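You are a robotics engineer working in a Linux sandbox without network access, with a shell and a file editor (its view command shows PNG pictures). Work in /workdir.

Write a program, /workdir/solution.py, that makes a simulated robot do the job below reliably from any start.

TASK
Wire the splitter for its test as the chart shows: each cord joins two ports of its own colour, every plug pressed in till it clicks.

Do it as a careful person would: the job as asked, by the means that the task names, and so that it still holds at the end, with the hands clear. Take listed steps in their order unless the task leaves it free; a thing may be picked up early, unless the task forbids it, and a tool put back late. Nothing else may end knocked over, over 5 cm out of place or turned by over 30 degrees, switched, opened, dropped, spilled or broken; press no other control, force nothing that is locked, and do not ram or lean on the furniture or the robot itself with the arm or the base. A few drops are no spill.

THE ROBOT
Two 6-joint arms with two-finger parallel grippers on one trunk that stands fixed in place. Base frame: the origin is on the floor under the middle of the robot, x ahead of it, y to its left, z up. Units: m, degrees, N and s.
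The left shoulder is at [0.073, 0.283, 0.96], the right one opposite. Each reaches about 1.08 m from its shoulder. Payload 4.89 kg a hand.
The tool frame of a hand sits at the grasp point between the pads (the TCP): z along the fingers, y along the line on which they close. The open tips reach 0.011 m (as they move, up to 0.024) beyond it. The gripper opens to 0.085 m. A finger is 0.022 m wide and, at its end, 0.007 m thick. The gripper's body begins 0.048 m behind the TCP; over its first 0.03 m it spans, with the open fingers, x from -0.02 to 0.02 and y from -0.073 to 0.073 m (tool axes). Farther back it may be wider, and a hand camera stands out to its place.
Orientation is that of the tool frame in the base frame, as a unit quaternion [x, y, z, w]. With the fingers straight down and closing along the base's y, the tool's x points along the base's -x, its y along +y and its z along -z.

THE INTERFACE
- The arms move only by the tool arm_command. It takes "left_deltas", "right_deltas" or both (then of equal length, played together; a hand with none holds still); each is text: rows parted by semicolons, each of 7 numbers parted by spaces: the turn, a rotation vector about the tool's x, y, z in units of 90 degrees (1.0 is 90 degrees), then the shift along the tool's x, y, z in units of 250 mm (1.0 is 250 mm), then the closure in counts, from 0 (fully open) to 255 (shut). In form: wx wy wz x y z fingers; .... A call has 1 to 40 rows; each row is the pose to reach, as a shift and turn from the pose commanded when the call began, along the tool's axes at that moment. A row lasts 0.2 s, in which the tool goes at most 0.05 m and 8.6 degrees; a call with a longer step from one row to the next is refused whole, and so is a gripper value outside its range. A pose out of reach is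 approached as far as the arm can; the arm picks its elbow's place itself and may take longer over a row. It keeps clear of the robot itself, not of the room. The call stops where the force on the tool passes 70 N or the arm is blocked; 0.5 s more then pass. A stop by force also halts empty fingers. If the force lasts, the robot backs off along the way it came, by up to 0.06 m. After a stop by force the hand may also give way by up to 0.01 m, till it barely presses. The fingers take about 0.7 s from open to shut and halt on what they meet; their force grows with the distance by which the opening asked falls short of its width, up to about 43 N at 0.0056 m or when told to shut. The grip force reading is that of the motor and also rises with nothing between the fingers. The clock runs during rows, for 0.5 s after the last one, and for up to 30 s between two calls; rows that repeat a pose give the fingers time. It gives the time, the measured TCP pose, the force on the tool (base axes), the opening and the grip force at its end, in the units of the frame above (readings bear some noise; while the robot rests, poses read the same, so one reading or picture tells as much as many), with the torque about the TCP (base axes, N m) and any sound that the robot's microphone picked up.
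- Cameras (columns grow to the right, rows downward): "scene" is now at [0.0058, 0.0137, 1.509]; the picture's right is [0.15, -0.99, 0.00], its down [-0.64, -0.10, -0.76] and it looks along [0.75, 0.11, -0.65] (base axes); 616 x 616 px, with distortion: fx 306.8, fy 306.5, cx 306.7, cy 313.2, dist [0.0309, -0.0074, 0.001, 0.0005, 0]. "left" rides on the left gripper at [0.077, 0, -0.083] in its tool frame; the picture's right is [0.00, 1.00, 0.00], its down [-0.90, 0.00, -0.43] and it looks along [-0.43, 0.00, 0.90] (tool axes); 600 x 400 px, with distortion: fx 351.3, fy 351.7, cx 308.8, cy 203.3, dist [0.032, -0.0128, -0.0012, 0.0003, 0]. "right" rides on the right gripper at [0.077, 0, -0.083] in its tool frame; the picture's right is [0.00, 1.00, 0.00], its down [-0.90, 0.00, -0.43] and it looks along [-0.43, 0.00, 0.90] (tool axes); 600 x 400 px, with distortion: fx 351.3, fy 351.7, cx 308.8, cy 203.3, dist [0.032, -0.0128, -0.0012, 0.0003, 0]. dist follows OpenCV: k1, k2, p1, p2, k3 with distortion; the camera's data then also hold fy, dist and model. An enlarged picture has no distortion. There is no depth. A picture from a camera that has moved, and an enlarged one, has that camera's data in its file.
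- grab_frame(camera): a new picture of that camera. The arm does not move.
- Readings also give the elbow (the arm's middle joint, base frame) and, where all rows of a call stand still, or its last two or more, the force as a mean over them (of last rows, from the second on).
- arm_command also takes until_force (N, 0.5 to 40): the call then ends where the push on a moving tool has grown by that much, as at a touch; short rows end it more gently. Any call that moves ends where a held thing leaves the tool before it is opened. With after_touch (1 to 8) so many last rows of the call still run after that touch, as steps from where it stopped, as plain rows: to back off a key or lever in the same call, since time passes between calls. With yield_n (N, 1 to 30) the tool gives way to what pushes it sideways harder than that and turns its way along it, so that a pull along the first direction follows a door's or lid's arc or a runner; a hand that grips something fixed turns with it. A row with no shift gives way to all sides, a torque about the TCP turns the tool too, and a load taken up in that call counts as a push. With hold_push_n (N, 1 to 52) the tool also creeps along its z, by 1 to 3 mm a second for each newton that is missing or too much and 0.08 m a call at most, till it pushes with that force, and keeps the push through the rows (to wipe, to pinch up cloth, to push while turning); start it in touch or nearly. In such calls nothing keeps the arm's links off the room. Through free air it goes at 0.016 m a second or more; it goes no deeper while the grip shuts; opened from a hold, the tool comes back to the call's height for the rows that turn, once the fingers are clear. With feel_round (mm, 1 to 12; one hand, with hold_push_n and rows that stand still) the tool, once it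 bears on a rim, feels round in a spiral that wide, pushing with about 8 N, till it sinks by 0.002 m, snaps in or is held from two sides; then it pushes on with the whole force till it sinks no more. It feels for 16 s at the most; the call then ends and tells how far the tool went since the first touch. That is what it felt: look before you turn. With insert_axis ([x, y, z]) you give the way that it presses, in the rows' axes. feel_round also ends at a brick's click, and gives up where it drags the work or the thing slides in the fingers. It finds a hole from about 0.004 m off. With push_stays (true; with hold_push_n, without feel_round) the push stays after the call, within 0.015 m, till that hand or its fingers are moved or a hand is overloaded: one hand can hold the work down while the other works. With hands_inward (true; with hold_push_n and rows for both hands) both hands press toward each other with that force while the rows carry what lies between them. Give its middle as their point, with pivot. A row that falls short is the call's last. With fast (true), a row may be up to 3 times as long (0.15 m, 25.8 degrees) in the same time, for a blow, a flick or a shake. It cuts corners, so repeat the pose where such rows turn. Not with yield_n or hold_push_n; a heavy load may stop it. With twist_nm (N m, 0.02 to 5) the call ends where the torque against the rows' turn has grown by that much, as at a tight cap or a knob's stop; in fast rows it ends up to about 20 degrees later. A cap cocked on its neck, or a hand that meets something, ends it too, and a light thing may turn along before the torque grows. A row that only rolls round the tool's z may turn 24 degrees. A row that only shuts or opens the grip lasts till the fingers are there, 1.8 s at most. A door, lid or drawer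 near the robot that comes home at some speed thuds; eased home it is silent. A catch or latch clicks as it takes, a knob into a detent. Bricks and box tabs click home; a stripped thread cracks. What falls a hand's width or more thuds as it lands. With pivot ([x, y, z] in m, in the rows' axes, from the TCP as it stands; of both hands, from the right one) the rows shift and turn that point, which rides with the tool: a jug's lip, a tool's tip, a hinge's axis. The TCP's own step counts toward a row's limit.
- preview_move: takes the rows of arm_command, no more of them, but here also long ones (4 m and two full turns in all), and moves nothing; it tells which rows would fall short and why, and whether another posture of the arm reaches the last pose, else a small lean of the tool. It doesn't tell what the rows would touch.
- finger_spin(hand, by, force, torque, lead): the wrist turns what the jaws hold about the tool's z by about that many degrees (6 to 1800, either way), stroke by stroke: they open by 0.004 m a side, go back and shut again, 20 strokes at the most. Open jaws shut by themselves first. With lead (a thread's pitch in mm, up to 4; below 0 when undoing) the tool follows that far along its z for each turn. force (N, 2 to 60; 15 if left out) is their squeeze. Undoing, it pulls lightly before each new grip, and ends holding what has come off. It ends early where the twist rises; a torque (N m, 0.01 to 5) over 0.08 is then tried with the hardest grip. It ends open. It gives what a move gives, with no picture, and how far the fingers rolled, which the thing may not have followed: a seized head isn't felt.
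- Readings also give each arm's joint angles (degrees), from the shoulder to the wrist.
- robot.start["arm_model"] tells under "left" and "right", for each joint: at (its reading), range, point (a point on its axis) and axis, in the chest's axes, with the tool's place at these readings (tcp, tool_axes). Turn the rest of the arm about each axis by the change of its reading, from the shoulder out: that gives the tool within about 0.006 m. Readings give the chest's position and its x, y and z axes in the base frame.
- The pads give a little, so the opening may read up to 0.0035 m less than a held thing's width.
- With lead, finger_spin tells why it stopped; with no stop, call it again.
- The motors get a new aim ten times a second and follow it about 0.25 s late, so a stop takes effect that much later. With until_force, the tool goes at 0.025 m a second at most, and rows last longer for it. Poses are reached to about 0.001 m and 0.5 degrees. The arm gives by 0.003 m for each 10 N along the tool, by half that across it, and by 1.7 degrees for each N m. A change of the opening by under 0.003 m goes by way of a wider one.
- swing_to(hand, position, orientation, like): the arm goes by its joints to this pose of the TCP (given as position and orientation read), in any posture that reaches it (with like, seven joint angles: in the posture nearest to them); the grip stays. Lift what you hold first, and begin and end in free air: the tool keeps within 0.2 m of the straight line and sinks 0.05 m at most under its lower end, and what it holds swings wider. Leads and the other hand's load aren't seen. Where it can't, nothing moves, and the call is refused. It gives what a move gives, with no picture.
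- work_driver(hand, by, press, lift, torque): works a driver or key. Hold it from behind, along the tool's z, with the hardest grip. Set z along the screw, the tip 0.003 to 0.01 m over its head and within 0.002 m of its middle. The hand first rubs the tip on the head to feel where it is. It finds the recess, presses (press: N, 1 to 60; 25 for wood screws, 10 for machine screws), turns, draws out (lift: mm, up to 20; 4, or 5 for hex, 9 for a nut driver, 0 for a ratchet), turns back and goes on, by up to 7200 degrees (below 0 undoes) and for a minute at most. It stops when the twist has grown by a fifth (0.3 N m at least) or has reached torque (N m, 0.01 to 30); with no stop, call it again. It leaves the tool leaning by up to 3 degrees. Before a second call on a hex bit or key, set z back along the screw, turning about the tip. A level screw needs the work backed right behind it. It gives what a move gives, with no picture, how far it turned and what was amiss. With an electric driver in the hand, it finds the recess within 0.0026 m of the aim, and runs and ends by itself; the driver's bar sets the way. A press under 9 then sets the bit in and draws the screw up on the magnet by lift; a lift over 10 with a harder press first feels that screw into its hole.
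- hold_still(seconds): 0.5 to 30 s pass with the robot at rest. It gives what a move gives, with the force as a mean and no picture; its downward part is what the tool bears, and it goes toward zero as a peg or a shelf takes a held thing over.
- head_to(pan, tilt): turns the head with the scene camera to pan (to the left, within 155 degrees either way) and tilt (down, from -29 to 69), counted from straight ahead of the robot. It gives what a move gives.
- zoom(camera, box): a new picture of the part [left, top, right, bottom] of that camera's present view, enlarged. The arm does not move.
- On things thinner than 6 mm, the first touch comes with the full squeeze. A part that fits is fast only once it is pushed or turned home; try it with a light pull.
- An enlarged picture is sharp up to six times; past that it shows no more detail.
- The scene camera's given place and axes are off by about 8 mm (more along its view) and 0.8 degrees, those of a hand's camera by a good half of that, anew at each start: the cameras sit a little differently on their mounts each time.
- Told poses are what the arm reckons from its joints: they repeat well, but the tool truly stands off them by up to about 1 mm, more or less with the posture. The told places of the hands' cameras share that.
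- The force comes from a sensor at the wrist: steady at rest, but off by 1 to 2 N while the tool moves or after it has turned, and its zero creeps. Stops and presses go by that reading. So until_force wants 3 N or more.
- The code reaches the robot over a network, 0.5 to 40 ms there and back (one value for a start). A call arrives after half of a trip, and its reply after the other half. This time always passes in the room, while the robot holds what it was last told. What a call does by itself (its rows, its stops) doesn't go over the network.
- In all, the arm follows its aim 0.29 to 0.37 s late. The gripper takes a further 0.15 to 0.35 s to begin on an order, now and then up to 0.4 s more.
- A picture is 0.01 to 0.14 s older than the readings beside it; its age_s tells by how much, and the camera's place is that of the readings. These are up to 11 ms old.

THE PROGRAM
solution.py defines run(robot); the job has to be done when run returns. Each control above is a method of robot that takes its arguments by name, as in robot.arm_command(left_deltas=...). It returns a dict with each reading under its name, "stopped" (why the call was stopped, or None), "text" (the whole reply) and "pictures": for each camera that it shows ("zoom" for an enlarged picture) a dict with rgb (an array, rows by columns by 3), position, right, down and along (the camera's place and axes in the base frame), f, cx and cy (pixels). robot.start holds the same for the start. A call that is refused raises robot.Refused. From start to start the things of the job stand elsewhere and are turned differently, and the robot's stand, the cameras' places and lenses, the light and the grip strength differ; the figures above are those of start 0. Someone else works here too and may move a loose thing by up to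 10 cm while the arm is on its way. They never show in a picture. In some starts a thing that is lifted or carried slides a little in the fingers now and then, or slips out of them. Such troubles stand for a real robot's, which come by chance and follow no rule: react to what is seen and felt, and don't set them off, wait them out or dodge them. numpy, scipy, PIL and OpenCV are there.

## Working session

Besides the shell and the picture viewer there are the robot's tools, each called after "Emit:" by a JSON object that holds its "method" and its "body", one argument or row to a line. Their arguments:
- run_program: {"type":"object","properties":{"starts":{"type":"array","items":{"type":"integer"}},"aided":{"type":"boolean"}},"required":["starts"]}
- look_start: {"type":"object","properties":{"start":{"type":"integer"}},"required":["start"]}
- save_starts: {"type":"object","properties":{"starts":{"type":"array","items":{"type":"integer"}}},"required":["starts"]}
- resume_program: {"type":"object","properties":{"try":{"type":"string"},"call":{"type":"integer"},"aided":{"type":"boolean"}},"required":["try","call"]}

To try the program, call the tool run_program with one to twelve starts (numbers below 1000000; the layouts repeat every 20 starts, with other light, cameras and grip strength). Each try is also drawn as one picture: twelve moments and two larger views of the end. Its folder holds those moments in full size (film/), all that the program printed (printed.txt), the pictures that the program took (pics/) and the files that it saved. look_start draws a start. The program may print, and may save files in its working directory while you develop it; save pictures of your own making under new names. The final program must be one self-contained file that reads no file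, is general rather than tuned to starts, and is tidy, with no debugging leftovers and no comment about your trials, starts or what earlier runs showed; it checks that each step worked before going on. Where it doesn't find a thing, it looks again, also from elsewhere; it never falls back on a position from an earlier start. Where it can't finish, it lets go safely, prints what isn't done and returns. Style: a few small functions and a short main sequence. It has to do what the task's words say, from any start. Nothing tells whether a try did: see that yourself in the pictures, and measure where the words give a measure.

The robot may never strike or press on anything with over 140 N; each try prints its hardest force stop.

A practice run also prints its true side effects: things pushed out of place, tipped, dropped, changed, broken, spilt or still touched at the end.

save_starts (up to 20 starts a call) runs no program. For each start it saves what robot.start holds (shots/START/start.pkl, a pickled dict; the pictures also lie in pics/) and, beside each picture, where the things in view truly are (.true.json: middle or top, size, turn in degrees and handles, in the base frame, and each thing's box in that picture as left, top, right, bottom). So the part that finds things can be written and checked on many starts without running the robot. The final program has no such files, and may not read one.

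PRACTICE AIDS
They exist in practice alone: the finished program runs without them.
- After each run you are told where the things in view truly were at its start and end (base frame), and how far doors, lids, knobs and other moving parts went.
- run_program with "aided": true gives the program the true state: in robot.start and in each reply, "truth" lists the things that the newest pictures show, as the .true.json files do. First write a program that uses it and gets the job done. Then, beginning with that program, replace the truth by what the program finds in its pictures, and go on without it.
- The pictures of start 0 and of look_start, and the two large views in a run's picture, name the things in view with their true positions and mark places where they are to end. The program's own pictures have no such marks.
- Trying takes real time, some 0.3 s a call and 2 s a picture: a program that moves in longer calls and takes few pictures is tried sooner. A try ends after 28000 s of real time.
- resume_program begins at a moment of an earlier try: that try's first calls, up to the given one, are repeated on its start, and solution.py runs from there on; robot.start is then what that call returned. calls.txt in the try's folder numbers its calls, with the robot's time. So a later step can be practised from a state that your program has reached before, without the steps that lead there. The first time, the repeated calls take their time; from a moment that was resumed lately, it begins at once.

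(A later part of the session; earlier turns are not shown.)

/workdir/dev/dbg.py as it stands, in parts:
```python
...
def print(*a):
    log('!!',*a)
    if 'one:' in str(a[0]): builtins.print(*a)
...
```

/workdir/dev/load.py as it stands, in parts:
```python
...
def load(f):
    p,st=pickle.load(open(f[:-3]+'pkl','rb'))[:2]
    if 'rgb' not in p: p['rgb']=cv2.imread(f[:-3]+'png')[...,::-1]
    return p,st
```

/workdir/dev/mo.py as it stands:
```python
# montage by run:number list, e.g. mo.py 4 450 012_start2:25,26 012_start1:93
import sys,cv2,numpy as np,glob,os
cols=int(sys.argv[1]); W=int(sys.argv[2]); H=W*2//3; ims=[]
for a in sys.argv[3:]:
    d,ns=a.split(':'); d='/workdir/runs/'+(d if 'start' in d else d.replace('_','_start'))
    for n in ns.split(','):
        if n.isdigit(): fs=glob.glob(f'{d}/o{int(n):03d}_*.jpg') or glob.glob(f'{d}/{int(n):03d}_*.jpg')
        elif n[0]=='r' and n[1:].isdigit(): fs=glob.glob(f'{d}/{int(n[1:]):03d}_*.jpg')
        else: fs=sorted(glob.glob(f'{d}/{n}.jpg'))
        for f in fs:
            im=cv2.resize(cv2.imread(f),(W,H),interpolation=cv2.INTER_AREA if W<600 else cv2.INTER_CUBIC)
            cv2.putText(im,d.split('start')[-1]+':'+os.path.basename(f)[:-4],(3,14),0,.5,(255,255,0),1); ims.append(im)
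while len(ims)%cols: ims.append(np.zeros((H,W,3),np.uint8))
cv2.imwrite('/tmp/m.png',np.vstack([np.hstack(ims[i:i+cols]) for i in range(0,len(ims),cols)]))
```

```bash
cd /workdir; sed -n 441,870p dev/job.py; cat dev/dbg.py
```

```text
    cell.awkward.append(middle_of(plug))
    plug, lifts = approach(cell, grasp, colour, plug)

    def at_hand(g):
        return g.hand == grasp.hand and g.pose[:3, 0] @ grasp.pose[:3, 0] > 0

    def cost(g):
        return g.cost + 4 * (not at_hand(g)) + sum(3 - abs(g.lean - f.lean) / 8 for f in failed if f.end == g.end)

    for _ in range(4):
        best = min(plug_grasps(cell, name, plug, lifts), key=cost, default=None)
        if best is None:
            raise Trouble(f"the {colour} plug can't be grasped where it lies")
        if not at_hand(best):
            cell.move(grasp.hand, shifted(grasp.pose, 0.15 * UP))
            grasp = best
            plug, lifts = approach(cell, grasp, colour, plug)
            continue
        width = grip(cell, best, plug)
        if best.hand in cell.held:
            cell.awkward.clear()
            cell.trail = apply(plug, 0.12 * UP)
            cell.move(best.hand, shifted(best.pose, 0.03 * UP), shifted(best.pose, 0.12 * UP), step=0.025)
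            return best
        if width < 0.0068:
            break
        failed.append(best)
        if width < WIDE + 0.0006:
            plug = frame(plug[:3, 3], plug[:3, 2], best.pose[:3, 2 if best.end == NOSE else 1])
    raise Trouble(f"the fingers didn't shut squarely on the {colour} plug")


def tail_of(cell, name):
    """Where the cord of the plug for this port leads."""
    return seat_of(cell, OTHER_END[name])[:3, 3] if OTHER_END[name] in cell.seated else cell.trail


def free_spots(cell, anchor, tether, urge):
    """Places on the table for a plug, best first: clear of cords and boxes, and nearly a tether's length from an anchor.

    urge: how much it matters that both hands reach the place.
    """
    points = grid(level(0, 0, TABLE_Z + 0.003), (0.6, 0.86), (-0.4, 0.4), 0.002)
    view = cell.head_view(points)
    taken = view.sample(view.tint() + 0.1 * (np.abs(view.rgb.mean(2) - 1.1) > 0.65), points)
    crowd = sum(box_mean(taken, (size, size), 0.002) for size in (0.04, 0.07, 0.11))[::5, ::5]
    points = points[::5, ::5]
    x, y, distance = points[..., 0], np.abs(points[..., 1]), norm((points - anchor)[..., :2], axis=-1)
    unfit = np.maximum([0.66 - x, y - 0.32, 0.08 - box_distance(cell.boxes, points), distance - tether], 0).sum(0)
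    cost = 3 * crowd + 20 * unfit + urge * np.maximum(y + 1.15 * x - 0.97, 0) + np.maximum(0.85 * tether - distance, 0)
    return points.reshape(-1, 3)[cost.ravel().argsort()]


def lay_down(cell, hand, name, dangle=0.0):
    """Lays the held plug, or the one that dangles so far beyond the fingers, on a clear spot and lets go."""
    held, start, tail = cell.held[hand], cell.pose(hand), tail_of(cell, name)
    tether = 0.33 - dangle / 2 if OTHER_END[name] in cell.seated else 0.2
    for spot in free_spots(cell, tail, tether, 10)[:200:10]:
        toward, options = unit((tail - spot + 1e-6) * [1, 1, 0]), []
        for yaw in range(0, 360, 15):
            pose = pointing_down(0, 0, TABLE_Z + 0.002 + max(TIP, held[2, 3] + 0.003), yaw)
            pose = shifted(pose, (spot + dangle * toward - middle_of(pose @ held)) * [1, 1, 0])
            if joint_margin(hand, pose) > 3:
                twist = abs(solve_arm(hand, pose)[0][5] - solve_arm(hand, start)[0][5])
                options.append((twist / 120 - unit((pose @ held)[:3, 2] * [1, 1, 0]) @ toward, pose))
        for _, pose in sorted(options, key=lambda option: option[0])[:4]:
            stops = [shifted(pose, (dangle + rise) * UP - dangle * toward) for rise in (0.07, 0.03)] + [shifted(pose, 0.025 * UP)]
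            if passable(cell, hand, [start, *stops, pose], cell.pose(OTHER[hand]), room=0.002):
                cell.move(hand, *stops, step=0.025)
                cell.feel(hand, pose, force=4, slack=0.02)
                cell.fingers(hand, AJAR)
                cell.move(hand, shifted(cell.pose(hand), 0.03 * UP), shifted(cell.pose(hand), 0.18 * UP), step=0.03)
                return
    raise Trouble("no way to lay the plug down")


def loose_ends(cell, name, plugs):
    """Views, and the loose ends that may go into this port: (length out of sight, points from the nose back)."""
    colour, ends = PORTS[name].colour, []
    if OTHER_END[name] in cell.seated:
        views, trace = follow_cord(cell, OTHER_END[name])
        if presence(views, cell.boxes, colour, apply(seat_of(cell, name), np.outer([0.015, 0.022, 0.03, 0.04], UP))).min() > 0.7:
            cell.seated.add(name)
            raise Trouble("a plug is in the port after all")
        ends.append((CORD_LENGTH + BOOT - STEP * len(trace), trace[::-1]))
    elif plugs:
        middle = np.mean([apply(plug, 0.05 * UP) for plug in plugs], 0)
        views = survey(cell, middle, middle)
    else:
        raise Trouble(f"no loose {colour} plug was found")
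    for plug in plugs:
        body = apply(plug, np.outer(np.arange(0, BOOT - STEP / 2, STEP), UP))
        if presence(views, cell.boxes, colour, body).mean() > 0.7:
            ends.append((0, np.vstack([body, trace_cord(views, cell.boxes, colour, plug, 0.12)])))
    return views, ends


def relocate(cell, name, plugs):
    """Takes a plug that lies badly wherever it or its cord can be gripped, and lays it down in the clear."""
    colour, options = PORTS[name].colour, []
    cell.awkward.clear()
    views, ends = loose_ends(cell, name, plugs)
    for unseen, points in ends:
        for k in range(2, len(points) - 2, 3):
            along, dangle = unit(points[k + 2] - points[k - 2]), max(unseen + k * STEP - 0.018, 0)
            if dangle < 0.2 and abs(along[2]) < 0.75:
                point = points[k - 1:k + 2].mean(0) - 0.002 * UP
                cost = 25 * clutter(views, cell.boxes, colour, np.r_[point[:2], max(point[2], TABLE_Z + 0.002)], along) + 15 * dangle
                leans = (0, 12, -12) if dangle < 0.015 or point[2] > floor_of(point) + 0.005 else (0,)
                options += [(cost + grasp.cost + np.random.rand() / 2, grasp, frame(point - 0.018 * along, along, UP), dangle)
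                            for hand in SIDE for grasp in top_grasps(cell, hand, point, along, 0.0005, leans, (0, 20, -20))]
    if not options:
        raise Trouble(f"neither hand can get at the {colour} plug or its cord")
    _, grasp, gripped, dangle = min(options, key=lambda option: option[0])
    hand = grasp.hand
    cell.closure[hand] = AJAR
    cell.move(hand, shifted(grasp.pose, 0.15 * UP), shifted(grasp.pose, 0.06 * UP))
    cell.feel(hand, grasp.pose, force=4, slack=0.005)
    if cell.fingers(hand, SHUT) < 0.0004:
        raise Trouble(f"the fingers missed the {colour} plug and its cord")
    cell.held[hand], cell.trail = inv(cell.pose(hand)) @ gripped, apply(gripped, 0.1 * UP)
    cell.move(hand, shifted(cell.pose(hand), 0.09 * UP), step=0.02)
    lay_down(cell, hand, name, dangle)


def showing(cell, name):
    """The pose of a plug held upright in front of this port's box."""
    pose = cell.boxes[PORTS[name].box].copy()
    pose[:3, 3] = pose[0, 3] - 0.11, np.clip(port_pose(cell.boxes, name)[1, 3], -0.22, 0.22), 0.90
    return pose


def meetings(cell, giver, hold, end, name, spot):
    """(cost, giver's pose, plug's pose) of the ways in which both hands can hold the plug at this spot.

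    The cord has to hang away from the taker's fingers, or they would crush it.
    """
    taker = OTHER[giver]
    now = solve_arm(giver, cell.pose(giver))[0]
    goal = solve_arm(taker, parked(taker) if end == NOSE else port_pose(cell.boxes, name) @ hold)[0]
    hang = unit(3 * (tail_of(cell, name) - spot) * (OTHER_END[name] in cell.seated) - UP)
    for rise, azimuth, roll in itertools.product((-45, -30, -15, 0, 15, 30), range(0, 360, 15), range(0, 360, 15)):
        rear = np.cos(np.radians(rise)) * heading(azimuth) + np.sin(np.radians(rise)) * UP
        plug = frame(spot, rear, turn(rear, roll) @ UP)
        taking, away = plug @ hold, rear @ hang + 0.5 if end == NOSE else min(plug[:3, 0] @ hang, -plug[2, 0] + 0.1)
        if away < 0.42 or taking[2, 2] > 0.1 or taking[1, 2] * SIDE[taker] > 0.3 or joint_margin(taker, taking) < 6:
            continue
        for giving in (plug @ flip @ inv(cell.held[giver]) for flip in (np.eye(4), FLIP)):
            margin = min(joint_margin(giver, giving), joint_margin(taker, taking)) if giving[2, 2] < -0.1 and giving[1, 2] * SIDE[giver] < 0.1 else 0
            if margin > 6:
                apart = gap(arm_balls(giver, giving), arm_balls(taker, taking))
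                travel = np.abs(solve_arm(giver, giving)[0] - now).sum() + np.abs(solve_arm(taker, taking)[0] - goal).sum()
                cord = max(-rear @ hang, 0) - 2 * min(away, 0.75)
                if apart > 0.012:
                    yield travel / 300 + cord - min(margin, 20) / 20 - min(apart, 0.04) * 30, giving, plug


def standoff(taking):
    return shifted(backed(taking, 0.1), 0.03 * UP)


def plan_handover(cell, giver, hold, end, name):
    """The giver's and the plug's pose at which the other hand can best take the plug for this port."""
    taker = OTHER[giver]
    y = np.clip((tail_of(cell, name)[1] + port_pose(cell.boxes, name)[1, 3]) / 2, -0.14, 0.14)
    for spot in ([0.71, y, 0.90], [0.67, y / 2, 0.94], [0.65, 0, 0.98]):
        for _, giving, plug in sorted(meetings(cell, giver, hold, end, name, np.array(spot)), key=lambda plan: plan[0])[:40]:
            taking = plug @ hold
            if (passable(cell, giver, [cell.pose(giver), giving], room=0.03)
                    and passable(cell, taker, [parked(taker), standoff(taking), taking], giving, 0.03)
                    and passable(cell, giver, [giving, backed(giving, 0.09), parked(giver)], taking, 0.03)
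                    and (end == NOSE or passable(cell, taker, [taking, showing(cell, name) @ hold], room=0.03))):
                return giving, plug
    raise Trouble("no way to pass the plug from hand to hand")


def measure_hold(cell, hand, colour):
    """Measures with both cameras how the plug sits in this hand; gives its pose."""
    views = [cell.close_up(name, middle_of(cell.plug(hand)), 0.032) for name in SIDE]
    plug, share = fit_held(views, colour, cell.plug(hand), cell.pose(hand)[:3, 1])
    if share < 0.3:
        raise Trouble(f"the {colour} plug isn't seen in the {hand} hand")
    cell.held[hand] = inv(cell.pose(hand)) @ plug
    return plug


def finger_ends(held):
    """How far behind the held plug's nose the two corners of a fingertip are."""
    return apply(inv(held), [[0.011, 0, TIP], [-0.011, 0, TIP]])[:, 2]


def free_hold(cell, giver, end, name):
    """The taker's pose in the plug's frame, at this end and clear of the giver's fingers."""
    near, far = sorted(finger_ends(cell.held[giver]))
    if near < 0.011 if end == NOSE else far > 0.0175:
        raise Trouble(f"the {PORTS[name].colour} plug sits too deep in the {giver} hand")
    if end == NOSE:
        return nose_hold(min(near - 0.004, 0.011))
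    return rear_hold(lean_for(cell, OTHER[giver], name) or 42, max(far + 0.0055, 0.017))


def hand_over(cell, giver, end, name):
    """Passes the plug to the other hand, which takes it by this end; gives that hand."""
    taker, colour, hold = OTHER[giver], PORTS[name].colour, free_hold(cell, giver, end, name)
    giving, plug = plan_handover(cell, giver, hold, end, name)
    cell.move(giver, giving)
    cell.held[giver] = inv(giving) @ plug
    cell.closure[taker] = OPEN
    cell.move(taker, standoff(plug @ hold), backed(plug @ hold, 0.045))
    plug = measure_hold(cell, giver, colour)
    taking = plug @ free_hold(cell, giver, end, name)
    cell.move(taker, backed(taking, 0.03), step=0.015)
    cell.feel(taker, taking)
    width = cell.fingers(taker, SHUT)
    if not squarely(width, end):
        raise Trouble(f"the {taker} hand shut to {width * 1000:.1f} mm on the {colour} plug")
    cell.held[taker] = inv(cell.pose(taker)) @ plug
    cell.fingers(giver, OPEN)
    cell.move(giver, backed(cell.pose(giver), 0.03), backed(cell.pose(giver), 0.09), parked(giver))
    return taker


def draw_out(cell, hand, name):
    """Lifts the held cord till it hangs free of all others, and lands its far plug on a clear spot."""
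    upright, anchor = showing(cell, name) @ inv(cell.held[hand]), port_pose(cell.boxes, name)[:3, 3]

    def over(point, height):
        return shifted(upright, np.r_[point[:2], height] - (upright @ cell.held[hand])[:3, 3])

    starts = np.linspace(cell.plug(hand)[:3, 3], [0.67, 0.1 * SIDE[hand], 0], 5)
    start = next(point for point in starts if joint_margin(hand, over(point, HANGING)) > 5)
    cell.move(hand, over(start, 0.96), over(start, HANGING), step=0.03)
    spot = next(point for point in free_spots(cell, anchor, 0.34, 2) if joint_margin(hand, over(point, HANGING)) > 5)
    cell.move(hand, over(spot, HANGING), step=0.02)
    cell.move(hand, over(spot, HANGING - 0.12), step=0.015)
    cell.trail = spot


def inspect(cell, hand, name):
    """Shows the held plug to the other hand's camera, in front of its box; tells whether the box was seen."""
    free, plug = OTHER[hand], showing(cell, name)
    cell.move(hand, plug @ inv(cell.held[hand]))
    go_to_one(cell, free, [looking(apply(plug, 0.01 * UP), distance, yaw * SIDE[hand], pitch) for distance in (0.22, 0.28)
                           for pitch in (78, 68) for yaw in (75, 60, 45)])
    measure_hold(cell, hand, PORTS[name].colour)
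    if finger_ends(cell.held[hand]).min() < SEAT_DEPTH + 0.002 or not -0.97 < cell.held[hand][2, 2] < -0.6:
        raise Trouble(f"the {PORTS[name].colour} plug has slipped in the {hand} hand")
    cell.move(free, parked(free))
    return track_box(cell, cell.view(hand), PORTS[name].box)


def over_port(cell, hand, name, height, aside=0.0):
    return port_pose(cell.boxes, name) @ level(0, aside, height) @ inv(cell.held[hand])


def aim(cell, hand, name):
    """Measures the mouth under the held plug; tells whether it was seen clear."""
    port = port_pose(cell.boxes, name)
    mouth = find_mouth(cell.close_up(hand, apply(port, 0.015 * UP), 0.035), port)
    if mouth is not None:
        cell.boxes[PORTS[name].box] = shifted(cell.boxes[PORTS[name].box], mouth - port[:3, 3])
    return mouth is not None


def push_home(cell, hand):
    """Presses the held plug down into the mouth under it; tells whether it clicked."""
    cell.heard.discard("snap")
    cell.play({hand: [cell.pose(hand)] * 3}, hold_push_n=20, feel_round=4, insert_axis=list(-cell.pose(hand)[2, :3]))
    return "snap" in cell.heard


def leave_plug(cell, hand):
    cell.fingers(hand, AJAR)
    cell.move(hand, backed(cell.pose(hand), 0.03), backed(cell.pose(hand), 0.11), step=0.02)


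def press_in(cell, hand, name):
    """Brings the held plug over its port and presses it in till it clicks.

    Where a cord may lie over the mouth, the plug comes in low from the side and brushes it away.
    """
    for trial in range(3):
        box_seen = inspect(cell, hand, name)
        cell.move(hand, over_port(cell, hand, name, 0.09), over_port(cell, hand, name, 0.06), step=0.03)
        cell.feel(hand, over_port(cell, hand, name, 0.022))
        clear = aim(cell, hand, name)
        if not clear and not box_seen:
            break
        aside = 0 if clear and trial == 0 else 0.014 * (-1) ** trial * SIDE[hand]
        cell.feel(hand, *(over_port(cell, hand, name, *place) for place in ((0.018, aside), (0.003, aside), (0.003, 0))), force=4)
        if push_home(cell, hand):
            cell.seated.add(name)
            leave_plug(cell, hand)
            return
        cell.move(hand, shifted(cell.pose(hand), 0.03 * UP), shifted(cell.pose(hand), 0.09 * UP), step=0.02)
    raise BoxLost(f"the {PORTS[name].colour} plug didn't get into {name}")


def height_in_port(cell, hand, name):
    """How far a plug is seen to stand above its seat in this port, or None if the port shows no plug."""
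    colour, fits, tints = PORTS[name].colour, [(0.4, 0.0)], []
    for side in (-SIDE[hand], SIDE[hand]):
        port = port_pose(cell.boxes, name)
        if not go_to_one(cell, hand, [looking(apply(port, 0.015 * UP), 0.25, yaw_of(port[:, 0]) + side * yaw, 55) for yaw in (25, 18)]):
            continue
        if tints:
            track_box(cell, cell.view(hand), PORTS[name].box)
        seat = seat_of(cell, name)
        view = cell.close_up(hand, apply(seat, 0.024 * UP), 0.03)
        tints.append(view.sample(view.tint(colour), apply(seat, np.outer(np.linspace(0.015, 0.04, 12), UP))).mean())
        for rise in (0, 0.004, 0.008):
            plug, share = best_fit([view], colour, [shifted(seat, rise * UP)], [0.0007, 0.0007, 0.0015, 1, 1, 1])
            height = plug[2, 3] - seat[2, 3]
            fits.append((share + 0.08 * (height < 0.002), height))
        if max(fits)[0] > 0.5 and max(fits)[1] < 0.002:
            break
    return max(fits)[1] if max(tints, default=1) > 0.5 else None


def check_seat(cell, name, hand=None):
    """Looks at a plug in its port: presses it home if it stands high, and notes it if it has come out."""
    if hand is None:
        hand = min(SIDE, key=lambda h: (lean_for(cell, h, name) or 99, -SIDE[h] * port_pose(cell.boxes, name)[1, 3]))
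        cell.move(OTHER[hand], parked(OTHER[hand]))
    height = height_in_port(cell, hand, name)
    if height is None:
        cell.seated.discard(name)
    elif height > 0.002:
        taking = shifted(seat_of(cell, name), height * UP) @ rear_hold(lean_for(cell, hand, name) or 42, 0.019)
        cell.closure[hand] = AJAR
        cell.move(hand, backed(taking, 0.11), backed(taking, 0.06))
        cell.feel(hand, taking)
        if squarely(cell.fingers(hand, SHUT), REAR):
            push_home(cell, hand)
        leave_plug(cell, hand)


def connect(cell, name):
    """Seats a plug in this port, or else makes one easier to take."""
    plugs = plugs_for(cell, name)
    choice = choose_grasp(cell, name, plugs)
    if choice is None:
        relocate(cell, name, plugs)
        return
    grasp = pick_up(cell, name, *choice)
    hand = grasp.hand if grasp.end == NOSE else hand_over(cell, grasp.hand, NOSE, name)
    hand = hand_over(cell, hand, REAR, name)
    if OTHER_END[name] not in cell.seated:
        draw_out(cell, hand, name)
    press_in(cell, hand, name)
    check_seat(cell, name, hand)


def withdraw(cell, hand):
    """Opens a hand and takes it back and up, out of the work."""
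    if cell.closure[hand] == SHUT:
        cell.fingers(hand, AJAR)
    if norm(cell.pose(hand) - parked(hand)) < 0.03:
        return
    back = backed(cell.pose(hand), 0.06 if cell.pose(hand)[2, 3] < 1.02 else 0.001)
    stops = [back, shifted(back, max(0.96 - back[2, 3], 0) * UP)]
    cell.move(hand, *(pose for pose in stops if joint_margin(hand, pose) > 0), parked(hand), step=0.03)


def put_back(cell, hand, name):
    """Lays down the plug that a hand may still hold."""
    if hand in cell.held and cell.fingers(hand, SHUT) > 0.0004:
        cell.move(hand, shifted(cell.pose(hand), max(0.93 - cell.pose(hand)[2, 3], 0.001) * UP), step=0.02)
        lay_down(cell, hand, name)


def let_go(cell, name):
    """Lays down whatever is held and parks both hands."""
    first, second = sorted(SIDE, key=lambda h: (h in cell.held, -cell.pose(h)[0, 3]))
    for hand in (first, second, first):
        for step in (lambda: put_back(cell, hand, name), lambda: put_back(cell, hand, name), lambda: withdraw(cell, hand)):
            try:
                step()
            except Trouble as trouble:
                print(f"{name}: {trouble}")


def attempt(cell, step, name):
    """Runs a step for a port; after a trouble, puts things down and finds the boxes anew."""
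    try:
        step(cell, name)
    except Trouble as trouble:
        print(f"{name}: {trouble}")
        let_go(cell, name)
        if isinstance(trouble, BoxLost):
            find_boxes(cell)


def check_seats(cell):
    cell.heard.discard("pop")
    for name in sorted(cell.seated, key=lambda n: port_pose(cell.boxes, n)[1, 3]):
        attempt(cell, check_seat, name)


def wire(cell):
    """Goes through the chart once and seats what is missing."""
    for name in itertools.chain(*CHART):
        for _ in range(7):
            if name not in cell.seated:
                attempt(cell, connect, name)
            if "pop" in cell.heard:
                check_seats(cell)
    check_seats(cell)


def run(robot):
    cell = Cell(robot)
    try:
        calibrate(cell)
        for _ in range(3):
            if len(cell.seated) < len(PORTS):
                wire(cell)
    except Trouble as trouble:
        print(trouble)
    let_go(cell, CHART[0][0])
    missing = [name for name in PORTS if name not in cell.seated]
    print(f"Not done: no plug is seated in {', '.join(missing)}." if missing else "Done: all twelve plugs are seated.")


# ---- development only ----
import pickle, time, sys, traceback, builtins, copy
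np.set_printoptions(precision=4, suppress=True, linewidth=250)
class D: n=0; cell=None; t0=time.time(); calls=0; f=None; tag=''
def log(*a):
    if D.f is None: D.f=open('log.txt','w')
    D.f.write(f"[{D.calls} {D.cell.state['t'] if D.cell else 0:.0f}s] "+' '.join(str(x) for x in a)+'\n'); D.f.flush()
def mm(v): return '('+','.join(f'{x*1e3:.1f}' for x in v)+')'
def pz(T): return mm(T[:3,3])+' z'+str(T[:3,2].round(2))
class Spy:
    def __init__(s,r): s.r=r; s.start=r.start; s.Refused=r.Refused
    def __getattr__(s,k):
        f=getattr(s.r,k)
        def g(**kw):
            D.calls+=1; r=f(**kw)
            if k=='arm_command':
                if r['stopped'] or r.get('heard'): log('   cmd',[x for x in kw if 'deltas' in x],(r['stopped'] or '')[:130],'HEARD' if r.get('heard') else '',r.get('heard') or '',[l[-45:] for l in r['text'].split('\n') if 'first touch' in l] or '')
            return r
        return g
_ci=Cell.__init__
def ci(self,robot): _ci(self,robot); D.cell=self
Cell.__init__=ci
_view=Cell.view
def view_(self,hand,picture=None):
    v=_view(self,hand,picture); return v
def store(hand,p,kind):
    name=f'{D.n:03d}_{D.tag}_{sys._getframe(3).f_code.co_name if kind=="z" else "f"}_{hand[0]}'.replace(' ',''); D.n+=1
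    cv2.imwrite(name+'.jpg',p['rgb'][...,::-1],[cv2.IMWRITE_JPEG_QUALITY,97,cv2.IMWRITE_JPEG_SAMPLING_FACTOR,cv2.IMWRITE_JPEG_SAMPLING_FACTOR_444])
    c=D.cell; pickle.dump(({k:v for k,v in p.items() if k!='rgb'},{k:v for k,v in c.state.items() if k!='pictures'},dict(hand=hand,mounts=c.mounts,grey=c.grey,boxes=c.boxes,seated=set(c.seated))),open(name+'.pkl','wb'))
    p['name']=name; return name
_pic=Cell.picture
def pic(self,hand):
    p=_pic(self,hand); store(hand,p,'f'); return p
Cell.picture=pic
def view_(self,hand,picture=None):
    picture=picture or self.picture(hand)
    if 'name' not in picture: store(hand,picture,'z')
    v=_view(self,hand,picture); v.name=picture['name']; v.raw=picture['rgb']; return v
Cell.view=view_
def overlay(view,plug,text=''):
    im=getattr(view,'im',None)
    if im is None: im=view.im=np.clip(view.raw[...,::-1]*1.3,0,255).astype(np.uint8).copy()
    for part in PLUG_PARTS:
        cv2.polylines(im,[cv2.convexHull((view.pixels(apply(plug,part))*16).astype(np.int32))],True,(255,255,255),1,cv2.LINE_AA,4)
    cv2.putText(im,text,tuple(int(v) for v in np.clip(view.pixels(plug[:3,3]),20,380)),0,.5,(255,0,255),1)
    cv2.imwrite('o'+view.name+'.jpg',im)
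def wrap(name,show):
    f=globals()[name]
    def g(*a,**k):
        r=f(*a,**k)
        try: show(r,*a,**k)
        except Exception: log('dbg error',traceback.format_exc())
        return r
    globals()[name]=g
def s_fit(r,views,colour,guesses,*a):
    who=sys._getframe(2).f_code.co_name
    if who=='study_plug' and len(guesses)<3: return
    d=inv(guesses[0])@r[0]
    log('  fit',views[-1].name,f'{r[1]:.2f}',mm(d[:3,3]),Rotation.from_matrix(d[:3,:3]).as_rotvec(degrees=True).round(0),pz(r[0]),f'roll{np.degrees(np.arcsin(r[0][2,0])):.0f}' if who=='study_plug' else '')
    for v in views:
        if who!='height_in_port': v.im=None
        overlay(v,r[0],f'{r[1]:.2f}')
wrap('best_fit',s_fit)
def s_spot(r,view,colour,*a):
    if '_f_' in view.name:
        for s,p in r: overlay(view,p,f'{s:.2f}')
wrap('spot_plugs',s_spot)
wrap('find_plugs',lambda r,c,*a:log(' plugs',D.n-1,[mm(middle_of(p))+f'{yaw_of(p[:3,2]):.0f}' for p in r]))
wrap('plugs_for',lambda r,*a:log(' ours',[mm(middle_of(p)) for p in r]))
wrap('adjust',lambda r,*a:log(' adjust',len(r[2]),{b:mm(T[:3,3])+f'{np.degrees(np.arctan2(T[1,0],T[0,0])):.1f}' for b,T in r[1].items()}))
wrap('choose_grasp',lambda r,*a:log(' grasp',*((r[1].hand,r[1].lean,f'{r[1].cost:.2f}',pz(r[1].pose)) if r else [None])))
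wrap('pick_up',lambda r,c,*a:log(' *rear' if r.end else ' picked',r.hand[0],*([] if r.end else [r.lean,c.state[r.hand+'_opening'],pz(c.held[r.hand])])))
wrap('plan_handover',lambda r,*a:log(' plan giver',pz(r[0]),'plug',pz(r[1]),'x',r[1][:3,0].round(2)))
wrap('measure_hold',lambda r,c,h,*a:log(' hold',h,c.state[h+'_opening'],'tool in plug',pz(inv(c.held[h])),mm(finger_ends(c.held[h]))))
wrap('height_in_port',lambda r,c,h,n:log(' height',r if r is None else round(r*1e3,1),n))
wrap('lay_down',lambda r,c,h,*a:log(' laid',mm(c.pose(h)[:2,3]),a))
wrap('approach',lambda r,*a:log(' *high' if HIGH in r[1].values() else '  lifts',*([] if HIGH in r[1].values() else [r[1]])))
wrap('draw_out',lambda r,c,*a:log(' landed',mm(c.trail[:2])))
wrap('survey',lambda r,*a:log(' survey',r[0].name[:3],r[-1].name[:3]))
wrap('trace_cord',lambda r,v,b,col,p,n:log(f' *tr{len(r)*5}' if n>.3 and len(r)<84 else f'  trace {len(r)*5}',mm(r[-1]) if n<.3 or len(r)>=84 else ''))
_hv=Cell.head_view
def hv(self,points):
    v=_hv(self,points); im=np.clip(v.rgb[...,::-1]*100,0,255).astype(np.uint8); D.head=(v,im.copy(),f'{D.n:03d}_head'); D.n+=1; return v
Cell.head_view=hv
def s_spots(r,*a):
    v,im,name=D.head; cv2.circle(im,tuple(int(x) for x in v.pixels(r[0])),12,(255,0,255),1); cv2.imwrite(name+'.jpg',im)
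wrap('free_spots',s_spots)
EXTRA=True
_cs=check_seat
def check_seat(cell,name,hand=None):
    _cs(cell,name,hand)
    if EXTRA and hand and OTHER_END[name] not in cell.seated and name in cell.seated and name in ('CH 1','CH 2','CH 4'):
        cell.move(hand,parked(hand)); follow_cord(cell,name)
def s_box(r,view,box,*a):
    if a:
        d=inv(D.cell.boxes[box])@r[1]; mv=norm(d[:2,3])>.004 or abs(yaw_of(d[:3,0]))>2.5
        log(' *box' if mv or r[0]<.55 else '  box',box,f'{r[0]:.2f}',mm(d[:2,3]),f'{yaw_of(d[:3,0]):.1f}')
wrap('spot_box',s_box)
def s_mouth(r,view,port,*a):
    if '_f_' not in view.name: log('  mouth' if r is not None else ' *nomouth',*([view.name,mm(r-port[:3,3])] if r is not None else []))
wrap('find_mouth',s_mouth)
_fing=Cell.fingers
def fing(self,hand,closure):
    w=_fing(self,hand,closure)
    if closure==SHUT:
        who=sys._getframe(1).f_code.co_name
        log(f' *w{w*1e3:.1f}' if who=='relocate' or who=='grip' and not squarely(w,sys._getframe(1).f_locals['grasp'].end) else f'  shut {w*1e3:.1f}')
    return w
Cell.fingers=fing
_rel=relocate
def relocate(cell,*a): log(' *reloc'); return _rel(cell,*a)
CAP=2200
_connect=connect
def connect(cell,name,*a,**k):
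    if time.time()-D.t0>CAP: raise RuntimeError('time cap')
    D.tag=name; log('=====',name,f'real {time.time()-D.t0:.0f}')
    pickle.dump({k:v for k,v in cell.__dict__.items() if k not in('robot','state','lenses','head')},open(f'state_{D.calls}.pkl','wb'))
    return _connect(cell,name,*a,**k)
def print(*a):
    log('!!',*a)
    if 'one:' in str(a[0]): builtins.print(*a)
_run=run
def run(robot):
    import os
    if RESUME:
        st=pickle.load(open(RESUME,'rb')); D.calls=int(RESUME.split('_')[-1][:-4])
        first=pickle.load(open(RESUME.rsplit('/',1)[0]+'/first.pkl','rb'))
        spy=Spy(robot); now=spy.start; spy.start=first
        def ci2(self,robot): ci(self,robot); self.__dict__.update(st); self.state=now
        Cell.__init__=ci2; globals()['calibrate']=lambda cell:None
    else:
        spy=Spy(robot); first=robot.start
    pickle.dump(first,open('first.pkl','wb'))
    if ONLY:
        CHART[:]=[CHART[k] for k in ONLY]; w=wire
        def wire1(cell):
            w(cell); raise Trouble('only some rows')
        globals()['wire']=wire1
    try: _run(spy)
    except Exception:
        log(traceback.format_exc()); builtins.print(traceback.format_exc()[-400:])
    D.tag='end'; v=View(first['pictures']['scene'])
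    p=robot.zoom(camera='scene',box=[int(x) for x in np.r_[v.pixels([0.8,D.cell.boxes['splitter'][1,3]*0.7,0.78])-[115,77],v.pixels([0.8,D.cell.boxes['splitter'][1,3]*0.7,0.78])+[115,77]]])['pictures']['zoom']
    cv2.imwrite('end.jpg',p['rgb'][...,::-1]); log(f'real {time.time()-D.t0:.0f}')
```

```bash
cd /workdir; cat dev/sum.py; cat dev/off.py; grep -h "first touch" runs/019_start*/log.txt | head -20; ls runs/019_start9 | head -30
```

```text
import sys,glob,re
for d in sorted(glob.glob(f'/workdir/runs/{sys.argv[1]}*')):
    out=[]; last=None
    for l in open(d+'/log.txt'):
        m=re.match(r'\[(\d+) (\d+)s\] (.*)',l)
        if not m: out.append(l.strip()[:150]); continue
        c,t,x=m.groups()
        if x.startswith('====='):
            n=x[6:].split(' real')[0]; out.append(('| '+n if n!=last else '/')+f'@{c}'); last=n
        elif x.startswith('!!'): out.append('{'+re.sub(r'^.{3,5}: ','',x[3:])[:60]+'}')
        elif 'HEARD' in x:
            h=x.split('HEARD')[1].split('[')[0].strip(); out.append('+' if h=='snap' else f'<{h}>')
        elif x.startswith(' laid'): out.append('laid')
        elif x.startswith(' *'): out.append(x[2:])
        elif x.startswith(' height'):
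            h=x.split()[1]
            if h=='None' or abs(float(h))>2.5: out.append('h'+h)
        elif x.startswith('real'): out.append(f'[{t}s sim, {x}]')
    print(d.split('/')[-1],' '.join(out))
for m in 'kin see job'.split(): exec(open(f'/workdir/dev/{m}.py').read())
import pickle,glob,sys,time
np.set_printoptions(precision=4,suppress=True,linewidth=220)
def L(run,n):
    f=sorted(glob.glob(f'/workdir/runs/{run}*/{n:03d}_*.pkl'))[0]
    p,st,c=pickle.load(open(f,'rb')); p['rgb']=cv2.imread(f[:-3]+'jpg')[...,::-1]
    v=View(p,c['mounts'][c['hand']],c['grey'][c['hand']]); v.raw=p['rgb']; v.st=st; v.c=c; v.hand=c['hand']; v.p=p
    return v
def pose_of(st,hand):
    T=np.eye(4); T[:3,:3]=Rotation.from_quat(st[hand+'_orientation']).as_matrix(); T[:3,3]=st[hand+'_position']; return T
def mm(v): return '('+','.join(f'{x*1e3:.1f}' for x in v)+')'
def rel(a,b):
    d=inv(a)@b; return mm(d[:3,3])+str(Rotation.from_matrix(d[:3,:3]).as_rotvec(degrees=True).round(1))
def draw(view,plugs,k=2,size=300,tint=None):
    im=np.clip(view.raw[...,::-1]*1.4,0,255).astype(np.uint8) if tint is None else cv2.cvtColor((tint*200).astype(np.uint8),cv2.COLOR_GRAY2BGR)
    im=cv2.resize(im,None,fx=k,fy=k,interpolation=cv2.INTER_CUBIC)
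    for plug,col in zip(plugs,[(255,255,255),(255,0,255),(0,255,0)]):
        for part in PLUG_PARTS:
            cv2.polylines(im,[cv2.convexHull((((view.pixels(apply(plug,part))+.5)*k-.5)*16).astype(np.int32))],True,col,1,cv2.LINE_AA,4)
    c=(view.pixels(middle_of(plugs[0]))*k).astype(int); im=cv2.copyMakeBorder(im,400,400,400,400,0)
    return im[c[1]+400-size:c[1]+400+size,c[0]+400-size//2:c[0]+400+size//2]
def sheet(ims,cols):
    while len(ims)%cols: ims.append(ims[0]*0)
    cv2.imwrite('/tmp/m.png',np.vstack([np.hstack(ims[i:i+cols]) for i in range(0,len(ims),cols)]))
def fake(run,n,state=None):
    v=L(run,n); c=Cell.__new__(Cell)
    fs=sorted(glob.glob(f'/workdir/runs/{run}/state_*.pkl'),key=lambda f:int(f.split('_')[-1][:-4]))
    T={int(l.split()[0]):float(l.split()[1]) for l in open(f'/workdir/runs/{run}/calls.txt') if l[0].isdigit()}
    fs=[f for f in fs if T[int(f.split('_')[-1][:-4])]<=v.st['t']]
    c.__dict__.update(pickle.load(open(fs[-1],'rb'))); c.state=dict(v.st); c.boxes=v.c['boxes']; c.overview=[]
    return c
def put(c,hand,T):
    c.state[hand+'_position']=T[:3,3].copy(); c.state[hand+'_orientation']=Rotation.from_matrix(T[:3,:3]).as_quat()
def show_trace(views,traces,cols=3,W=600):
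    ims=[]
    for v in views:
        im=np.clip(v.raw[...,::-1]*1.2,0,255).astype(np.uint8).copy()
        for tr in traces:
            for k,p in enumerate(v.pixels(tr)): cv2.circle(im,tuple(int(q*4) for q in p),4 if k%10 else 10,(255,0,255),-1,cv2.LINE_AA,2)
        ims.append(cv2.resize(im,(W,W*2//3),interpolation=cv2.INTER_AREA))
    sheet(ims,cols)
def seat(boxes,name): return shifted(port_pose(boxes,name),-SEAT_DEPTH*UP)
[66 109s]    cmd ['left_deltas'] stopped in row 3 (left hand): it sank and bears again, or is held from two sides; the commanded pose is now the measured one HEARD snap [' the first touch: [-0.0008, -0.0002, -0.0083]']
[214 348s]    cmd ['left_deltas'] stopped in row 3 (left hand): it sank and bears again, or is held from two sides; the commanded pose is now the measured one HEARD snap [' the first touch: [-0.0005, -0.0001, -0.0076]']
[256 425s]    cmd ['right_deltas'] stopped in row 3 (right hand): it sank and bears again, or is held from two sides; the commanded pose is now the measured one HEARD snap ['ce the first touch: [-0.0009, 0.0001, -0.008]']
[318 526s]    cmd ['right_deltas'] stopped in row 3 (right hand): it sank and bears again, or is held from two sides; the commanded pose is now the measured one HEARD snap ['nce the first touch: [-0.001, 0.0003, -0.008]']
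[360 605s]    cmd ['right_deltas'] stopped in row 3 (right hand): it sank and bears again, or is held from two sides; the commanded pose is now the measured one HEARD snap [' the first touch: [-0.0004, -0.0002, -0.0078]']
[422 709s]    cmd ['left_deltas'] stopped in row 3 (left hand): it sank and bears again, or is held from two sides; the commanded pose is now the measured one HEARD snap ['ce the first touch: [-0.001, 0.0002, -0.0079]']
[464 786s]    cmd ['left_deltas'] stopped in row 3 (left hand): it sank and bears again, or is held from two sides; the commanded pose is now the measured one HEARD snap [' the first touch: [-0.0009, -0.0003, -0.0078]']
[535 902s]    cmd ['left_deltas'] stopped in row 3 (left hand): it sank and bears again, or is held from two sides; the commanded pose is now the measured one HEARD snap [' since the first touch: [-0.001, 0.0, -0.008]']
[577 980s]    cmd ['right_deltas'] stopped in row 3 (right hand): it sank and bears again, or is held from two sides; the commanded pose is now the measured one HEARD snap ['ince the first touch: [-0.0005, 0.0, -0.0075]']
[624 1062s]    cmd ['right_deltas'] stopped in row 3 (right hand): it sank and bears again, or is held from two sides; the commanded pose is now the measured one HEARD snap ['e the first touch: [-0.0009, 0.0001, -0.0081]']
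[666 1142s]    cmd ['left_deltas'] stopped in row 3 (left hand): it sank and bears again, or is held from two sides; the commanded pose is now the measured one HEARD snap ['ce the first touch: [0.0005, 0.0006, -0.0078]']
[704 1214s]    cmd ['left_deltas'] stopped in row 3 (left hand): it sank and bears again, or is held from two sides; the commanded pose is now the measured one HEARD snap ['e the first touch: [-0.0006, 0.0003, -0.0075]']
[66 113s]    cmd ['left_deltas'] stopped in row 3 (left hand): it sank and bears again, or is held from two sides; the commanded pose is now the measured one HEARD snap ['e the first touch: [-0.0009, 0.0002, -0.0082]']
[134 223s]    cmd ['left_deltas'] stopped in row 3 (left hand): it sank and bears again, or is held from two sides; the commanded pose is now the measured one HEARD snap [' the first touch: [-0.0011, -0.0003, -0.0079]']
[176 300s]    cmd ['right_deltas'] stopped in row 3 (right hand): it sank and bears again, or is held from two sides; the commanded pose is now the measured one HEARD snap [' the first touch: [-0.0008, -0.0002, -0.0081]']
[236 394s]    cmd ['right_deltas'] stopped in row 3 (right hand): it sank and bears again, or is held from two sides; the commanded pose is now the measured one HEARD snap [' the first touch: [-0.0004, -0.0001, -0.0079]']
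[278 470s]    cmd ['right_deltas'] stopped in row 3 (right hand): it sank and bears again, or is held from two sides; the commanded pose is now the measured one HEARD snap [' the first touch: [-0.0015, -0.0005, -0.0081]']
[338 577s]    cmd ['left_deltas'] stopped in row 3 (left hand): it sank and bears again, or is held from two sides; the commanded pose is now the measured one HEARD snap [' the first touch: [-0.0008, -0.0001, -0.0078]']
[380 659s]    cmd ['right_deltas'] stopped in row 3 (right hand): it sank and bears again, or is held from two sides; the commanded pose is now the measured one HEARD snap [' the first touch: [-0.0008, -0.0002, -0.0065]']
[449 772s]    cmd ['left_deltas'] stopped in row 3 (left hand): it sank and bears again, or is held from two sides; the commanded pose is now the measured one HEARD snap ['e the first touch: [-0.0009, 0.0003, -0.0081]']
000__f_l.jpg
000__f_l.pkl
001__f_r.jpg
001__f_r.pkl
002__f_l.jpg
002__f_l.pkl
003__f_r.jpg
003__f_r.pkl
004__f_l.jpg
004__f_l.pkl
005__f_l.jpg
005__f_l.pkl
006__f_l.jpg
006__f_l.pkl
007__f_l.jpg
007__f_l.pkl
008__f_l.jpg
008__f_l.pkl
009__f_l.jpg
009__f_l.pkl
010__f_r.jpg
010__f_r.pkl
011__f_r.jpg
011__f_r.pkl
012__f_r.jpg
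012__f_r.pkl
013__f_r.jpg
013__f_r.pkl
014__f_r.jpg
014__f_r.pkl
```

```bash
cd /workdir; python3 dev/sum.py 019 | cut -c1-900
```

```text
019_start0 | 1310@28 + | IN A@70 {the yellow plug can't be grasped where it lies} /@105 reloc {something is in the way of the left hand} /@156 + | CH 1@218 + | OUT 1@284 + | CH 2@322 nomouth + | OUT 2@388 + | CH 4@426 + | OUT 4@492 rear l + | CH 3@539 + | OUT 3@581 rear r + | 1550@628 + | IN B@670 + {all twelve plugs are seated.} [1260s sim, real 1685]
019_start14 | 1310@28 + | IN A@70 rear l + | CH 1@138 + | OUT 1@202 + | CH 2@240 + | OUT 2@304 + | CH 4@342 + | OUT 4@406 rear l + | CH 3@453 {the green plug can't be grasped where it lies} /@462 {the green plug can't be grasped where it lies} /@471 reloc w8.5 laid /@504 + | OUT 3@546 rear l + | 1550@593 + | IN B@635 + {all twelve plugs are seated.} [1217s sim, real 1689]
019_start15 | 1310@28 + | IN A@73 rear l + | CH 1@153 + | OUT 1@219 + | CH 2@257 {the orange plug can't be grasped where it lies} /@268 nomouth + | OUT 2@334 rear r + | CH 4@381 + | OUT 4@447 + | CH 3@485 {the green plug can't be grasped where it lies} /@499 + | OUT 3@544 rear r + | 1550@591 {the yellow plug can't be grasped where it lies} /@602 {the yellow plug can't be grasped where it lies} /@613 reloc w2.0 laid /@648 rear l + | IN B@707 rear r box splitter 0.56 (0.9,-6.5) 0.5 + {all twelve plugs are seated.} [1390s sim, real 1792]
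019_start17 | 1310@28 + | IN A@70 reloc w6.0 laid /@124 + | CH 1@183 + | OUT 1@249 rear l + | CH 2@296 nomouth + | OUT 2@360 rear r + | CH 4@407 nomouth + tr175  | OUT 4@471 + | CH 3@509 nomouth + | OUT 3@551 rear r + h-2.6 | 1550@598 nomouth + | IN B@640 rear r + {all twelve plugs are seated.} [1223s sim, real 1694]
019_start19 | 1310@28 + | IN A@70 + | CH 1@129 + | OUT 1@194 + | CH 2@232 + | OUT 2@296 nomouth + | CH 4@334 + | OUT 4@398 nomouth + | CH 3@436 + | OUT 3@478 rear r + | 1550@525 + | IN B@567 nomouth + {all twelve plugs are seated.} [1067s sim, real 1580]
019_start2 | 1310@28 + | IN A@73 rear r + | CH 1@141 {the blue plug can't be grasped where it lies} /@152 + | OUT 1@216 rear l + | CH 2@263 + | OUT 2@327 + | CH 4@365 + | OUT 4@429 + h-2.8 | CH 3@467 + | OUT 3@509 + | 1550@547 + | IN B@589 rear r nomouth + {all twelve plugs are seated.} [1127s sim, real 1648]
019_start4 | 1310@26 {the yellow plug isn't where it was seen} /@36 high {stopped in row 1 (right hand): the held thing left the tool;} /@58 high + | IN A@100 rear l + | CH 1@170 + | OUT 1@232 rear r + | CH 2@285 + | OUT 2@349 + | CH 4@385 nomouth + | OUT 4@449 + | CH 3@487 nomouth + | OUT 3@529 {stopped in row 6 (left hand): the held thing left the tool; } /@547 + | 1550@585 + | IN B@627 rear r + {all twelve plugs are seated.} [1245s sim, real 1665]
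019_start9 | 1310@32 + | IN A@74 reloc w10.1 laid /@131 reloc w4.3 laid /@185 + | CH 1@244 + h-3.2 | OUT 1@308 rear l + | CH 2@355 + | OUT 2@419 rear l + | CH 4@466 + | OUT 4@530 nomouth + h-2.8 | CH 3@568 + | OUT 3@610 rear l + | 1550@657 + | IN B@711 rear r + {all twelve plugs are seated.} [1383s sim, real 1927]
```

```bash
cd /workdir; awk '/===== 1550/,/===== IN B/' runs/019_start9/log.txt | cut -c1-260; grep -h "first touch" runs/019_start*/log.txt | sed 's/.*touch: //' | awk -F, '{print $3}' | tr -d "]' " | sort -n | uniq -c | tr '\n' ';'
```

```text
[657 1124s] ===== 1550 real 1584
[660 1126s]  plugs 228 ['(633.9,220.0,745.0)84', '(670.2,154.6,745.0)24']
[660 1126s]  ours ['(633.9,220.0,745.0)', '(670.2,154.6,745.0)']
[660 1126s]  grasp right 0 4.85 (632.0,202.1,766.5) z[ 0.  0. -1.]
[663 1135s]   fit 229_1550_study_plug_r 0.95 (0.2,0.2,0.4) [ -1.  -0. 126.] (631.0,203.9,744.1) z[0.13 0.99 0.03] roll55
[665 1138s]   fit 230_1550_study_plug_r 0.89 (-0.1,-0.2,0.0) [-0.  0.  4.] (629.8,203.8,745.4) z[0.15 0.99 0.03] roll49
[667 1140s]   fit 231_1550_study_plug_r 0.89 (-0.0,0.0,0.0) [ 0.  0. -0.] (630.0,203.7,745.5) z[0.15 0.99 0.04] roll49
[667 1140s]   lifts {0.0: 0.0025, 0.028: 0.0025}
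[670 1148s]   shut 8.6
[671 1150s]  picked r -15 0.0086 (0.2,0.0,22.9) z[-1.    0.   -0.03]
[671 1150s]  plan giver (719.1,126.3,915.9) z[-0.39  0.61 -0.69] plug (710.0,140.0,900.0) z[0.68 0.68 0.26] x [ 0.63 -0.37 -0.68]
[675 1156s]   fit 233_1550_measure_hold_r 0.79 (-0.0,-0.5,0.1) [-2.  0. -3.] (710.8,140.2,901.0) z[0.67 0.7  0.23] 
[675 1156s]  hold right 0.0086 tool in plug (1.3,-22.3,0.2) z[-0.06  1.   -0.01] (-10.9,11.1)
[678 1161s]   shut 10.1
[684 1177s]  landed (670.0,-80.0)
[688 1184s]   fit 236_1550_measure_hold_r 0.61 (-0.9,0.7,-0.4) [ 0. 14. -0.] (765.0,186.2,900.7) z[ 0.24 -0.01  0.97] 
[688 1184s]  hold left 0.0101 tool in plug (-15.5,-0.0,38.1) z[ 0.69 -0.   -0.72] (13.1,28.4)
[690 1188s]   box source 0.98 (0.0,0.0) -0.2
[693 1192s]   mouth 238_1550_aim_l (-0.7,0.2,0.0)
[700 1219s]   fit 240_1550_measure_hold_r 0.58 (-0.8,0.2,1.0) [ 0. -1.  0.] (765.7,184.6,900.7) z[-0.02  0.    1.  ] 
[700 1219s]  hold left 0.0101 tool in plug (-13.9,-0.2,37.4) z[ 0.67 -0.   -0.74] (12.3,27.1)
[702 1224s]   box source 0.97 (0.0,0.0) -1.2
[705 1228s]   mouth 242_1550_aim_l (-1.7,0.5,0.0)
[707 1230s]    cmd ['left_deltas'] stopped in row 3 (left hand): it sank and bears again, or is held from two sides; the commanded pose is now the measured one HEARD snap [' the first touch: [-0.0014, -0.0003, -0.0062]']
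[711 1246s]   fit 243_1550_height_in_port_l 0.65 (0.1,0.3,-0.7) [ 1. -1. -0.] (847.9,185.2,792.3) z[-0.01 -0.02  1.  ] 
[711 1246s]   fit 243_1550_height_in_port_l 0.56 (-0.4,0.4,-3.5) [ 1. -1.  0.] (847.5,185.4,793.6) z[-0.01 -0.02  1.  ] 
[711 1246s]   fit 243_1550_height_in_port_l 0.43 (-0.1,0.0,-0.5) [ 0. -0. -0.] (847.8,185.0,800.6) z[-0.   -0.01  1.  ] 
[711 1246s]  height -0.7 1550
[711 1246s] ===== IN B real 1759
      1 -0.0107;      1 -0.0102;      2 -0.0101;      2 -0.0097;      2 -0.0086;      2 -0.0085;      2 -0.0083;      3 -0.0082;     14 -0.0081;     14 -0.008;     16 -0.0079;     13 -0.0078;      7 -0.0077;      4 -0.0076;      4 -0.0075;      1 -0.0074;      5 -0.0073;      1 -0.0066;      1 -0.0065;      1 -0.0062;
```

```bash
cd /workdir; ls runs/019_start9 | grep -v -E '^o?[0-9]{3}_' ; head -c 1500 runs/019_start9/calls.txt | tail -c 600; ls runs/019_start9/film | head -20
```

```text
calls.txt
end.jpg
film
film.png
first.pkl
log.txt
pics
printed.txt
solution.py
state_131.pkl
state_185.pkl
state_244.pkl
state_308.pkl
state_32.pkl
state_355.pkl
state_419.pkl
state_466.pkl
state_530.pkl
state_568.pkl
state_610.pkl
state_657.pkl
state_711.pkl
state_74.pkl
s arm_command
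45 71.4 s arm_command
46 73.3 s arm_command
47 76.5 s arm_command
48 79.4 s arm_command
49 79.4 s zoom
50 79.4 s zoom
51 80.7 s arm_command
52 82.8 s arm_command
53 84.3 s arm_command
54 85.6 s arm_command
55 89.5 s arm_command
56 94.4 s arm_command
57 94.4 s zoom
58 96.3 s arm_command
59 98.8 s arm_command
60 100.7 s arm_command
61 104.2 s arm_command
62 104.2 s zoom
63 104.3 s zoom
64 108.1 s arm_command
65 108.1 s grab_frame
66 110.5 s arm_command
67 112.8 s arm_command
68 112.8 s zoom
69 114.7 s arm_command
70 118.9 s arm_command
71 120.2 s arm_command
72 122.2 s arm_command
00_0s.png
01_35s.png
02_96s.png
03_143s.png
04_212s.png
05_332s.png
06_465s.png
07_723s.png
08_846s.png
09_994s.png
10_1225s.png
11_1383s.png
```

```bash
cd /workdir; sed -n '700,714p' runs/019_start9/calls.txt; head -3 runs/019_start9/calls.txt; python3 dev/mo.py 3 520 019_9:240,242,243; python3 - <<'E'
import pickle,glob
p,st,c=pickle.load(open(glob.glob('/workdir/runs/019_start9/243_*.pkl')[0],'rb'))
print(st.keys()); print(st['text'])
E
```

```text
700 1218.8 s zoom
701 1223.5 s arm_command
702 1223.6 s grab_frame
703 1225.5 s arm_command
704 1227.8 s arm_command
705 1227.8 s zoom
706 1230.5 s arm_command
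707 1241.6 s arm_command
708 1242.9 s arm_command
709 1244.8 s arm_command
710 1246.5 s arm_command
711 1246.5 s zoom
712 1249.8 s arm_command
713 1249.9 s grab_frame
714 1250.8 s grab_frame
1 2.0 s arm_command
2 2.0 s grab_frame
3 2.0 s grab_frame
dict_keys(['stopped', 'text', 't', 'left_position', 'left_orientation', 'left_force', 'left_torque', 'left_opening', 'left_grasp_force', 'left_joint angles', 'left_elbow', 'right_position', 'right_orientation', 'right_force', 'right_torque', 'right_opening', 'right_grasp_force', 'right_joint angles', 'right_elbow', "left joints allow a turn about the tool's z of", 'chest position', 'chest axes', 'head pan, tilt'])
t: 1246.5
left_position: [0.7611, 0.2289, 0.9264]
left_orientation: [0.224, 0.941, -0.059, 0.248]
left_force: [-0.7, 0.2, 1.4]
left_torque: [0.01, 0.02, -0.03]
left_opening: 0.0187
left_grasp_force: 0.2
left_joint angles: [0.3, 27.9, 0.0, 100.5, 155.3, 77.3, -23.5]
left_elbow: [0.259, 0.4122, 1.3349]
right_position: [0.5508, -0.4003, 0.9973]
right_orientation: [0.0, 1.0, 0.001, 0.001]
right_force: [1.0, -1.7, 0.6]
right_torque: [0.16, 0.11, -0.03]
right_opening: 0.0285
right_grasp_force: 0.0
right_joint angles: [-13.6, 1.1, 0.0, 110.8, 112.0, 89.9, -13.6]
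right_elbow: [0.0691, -0.4148, 1.3851]
left joints allow a turn about the tool's z of: [150.0, -190.0]
chest position: [0.0001, 0.0002, 0.9599]
chest axes: [[1.0, 0.0, 0.0], [0.0, 1.0, -0.0001], [0.0, 0.0001, 1.0]]
head pan, tilt: [-1.0, 45.1]
```

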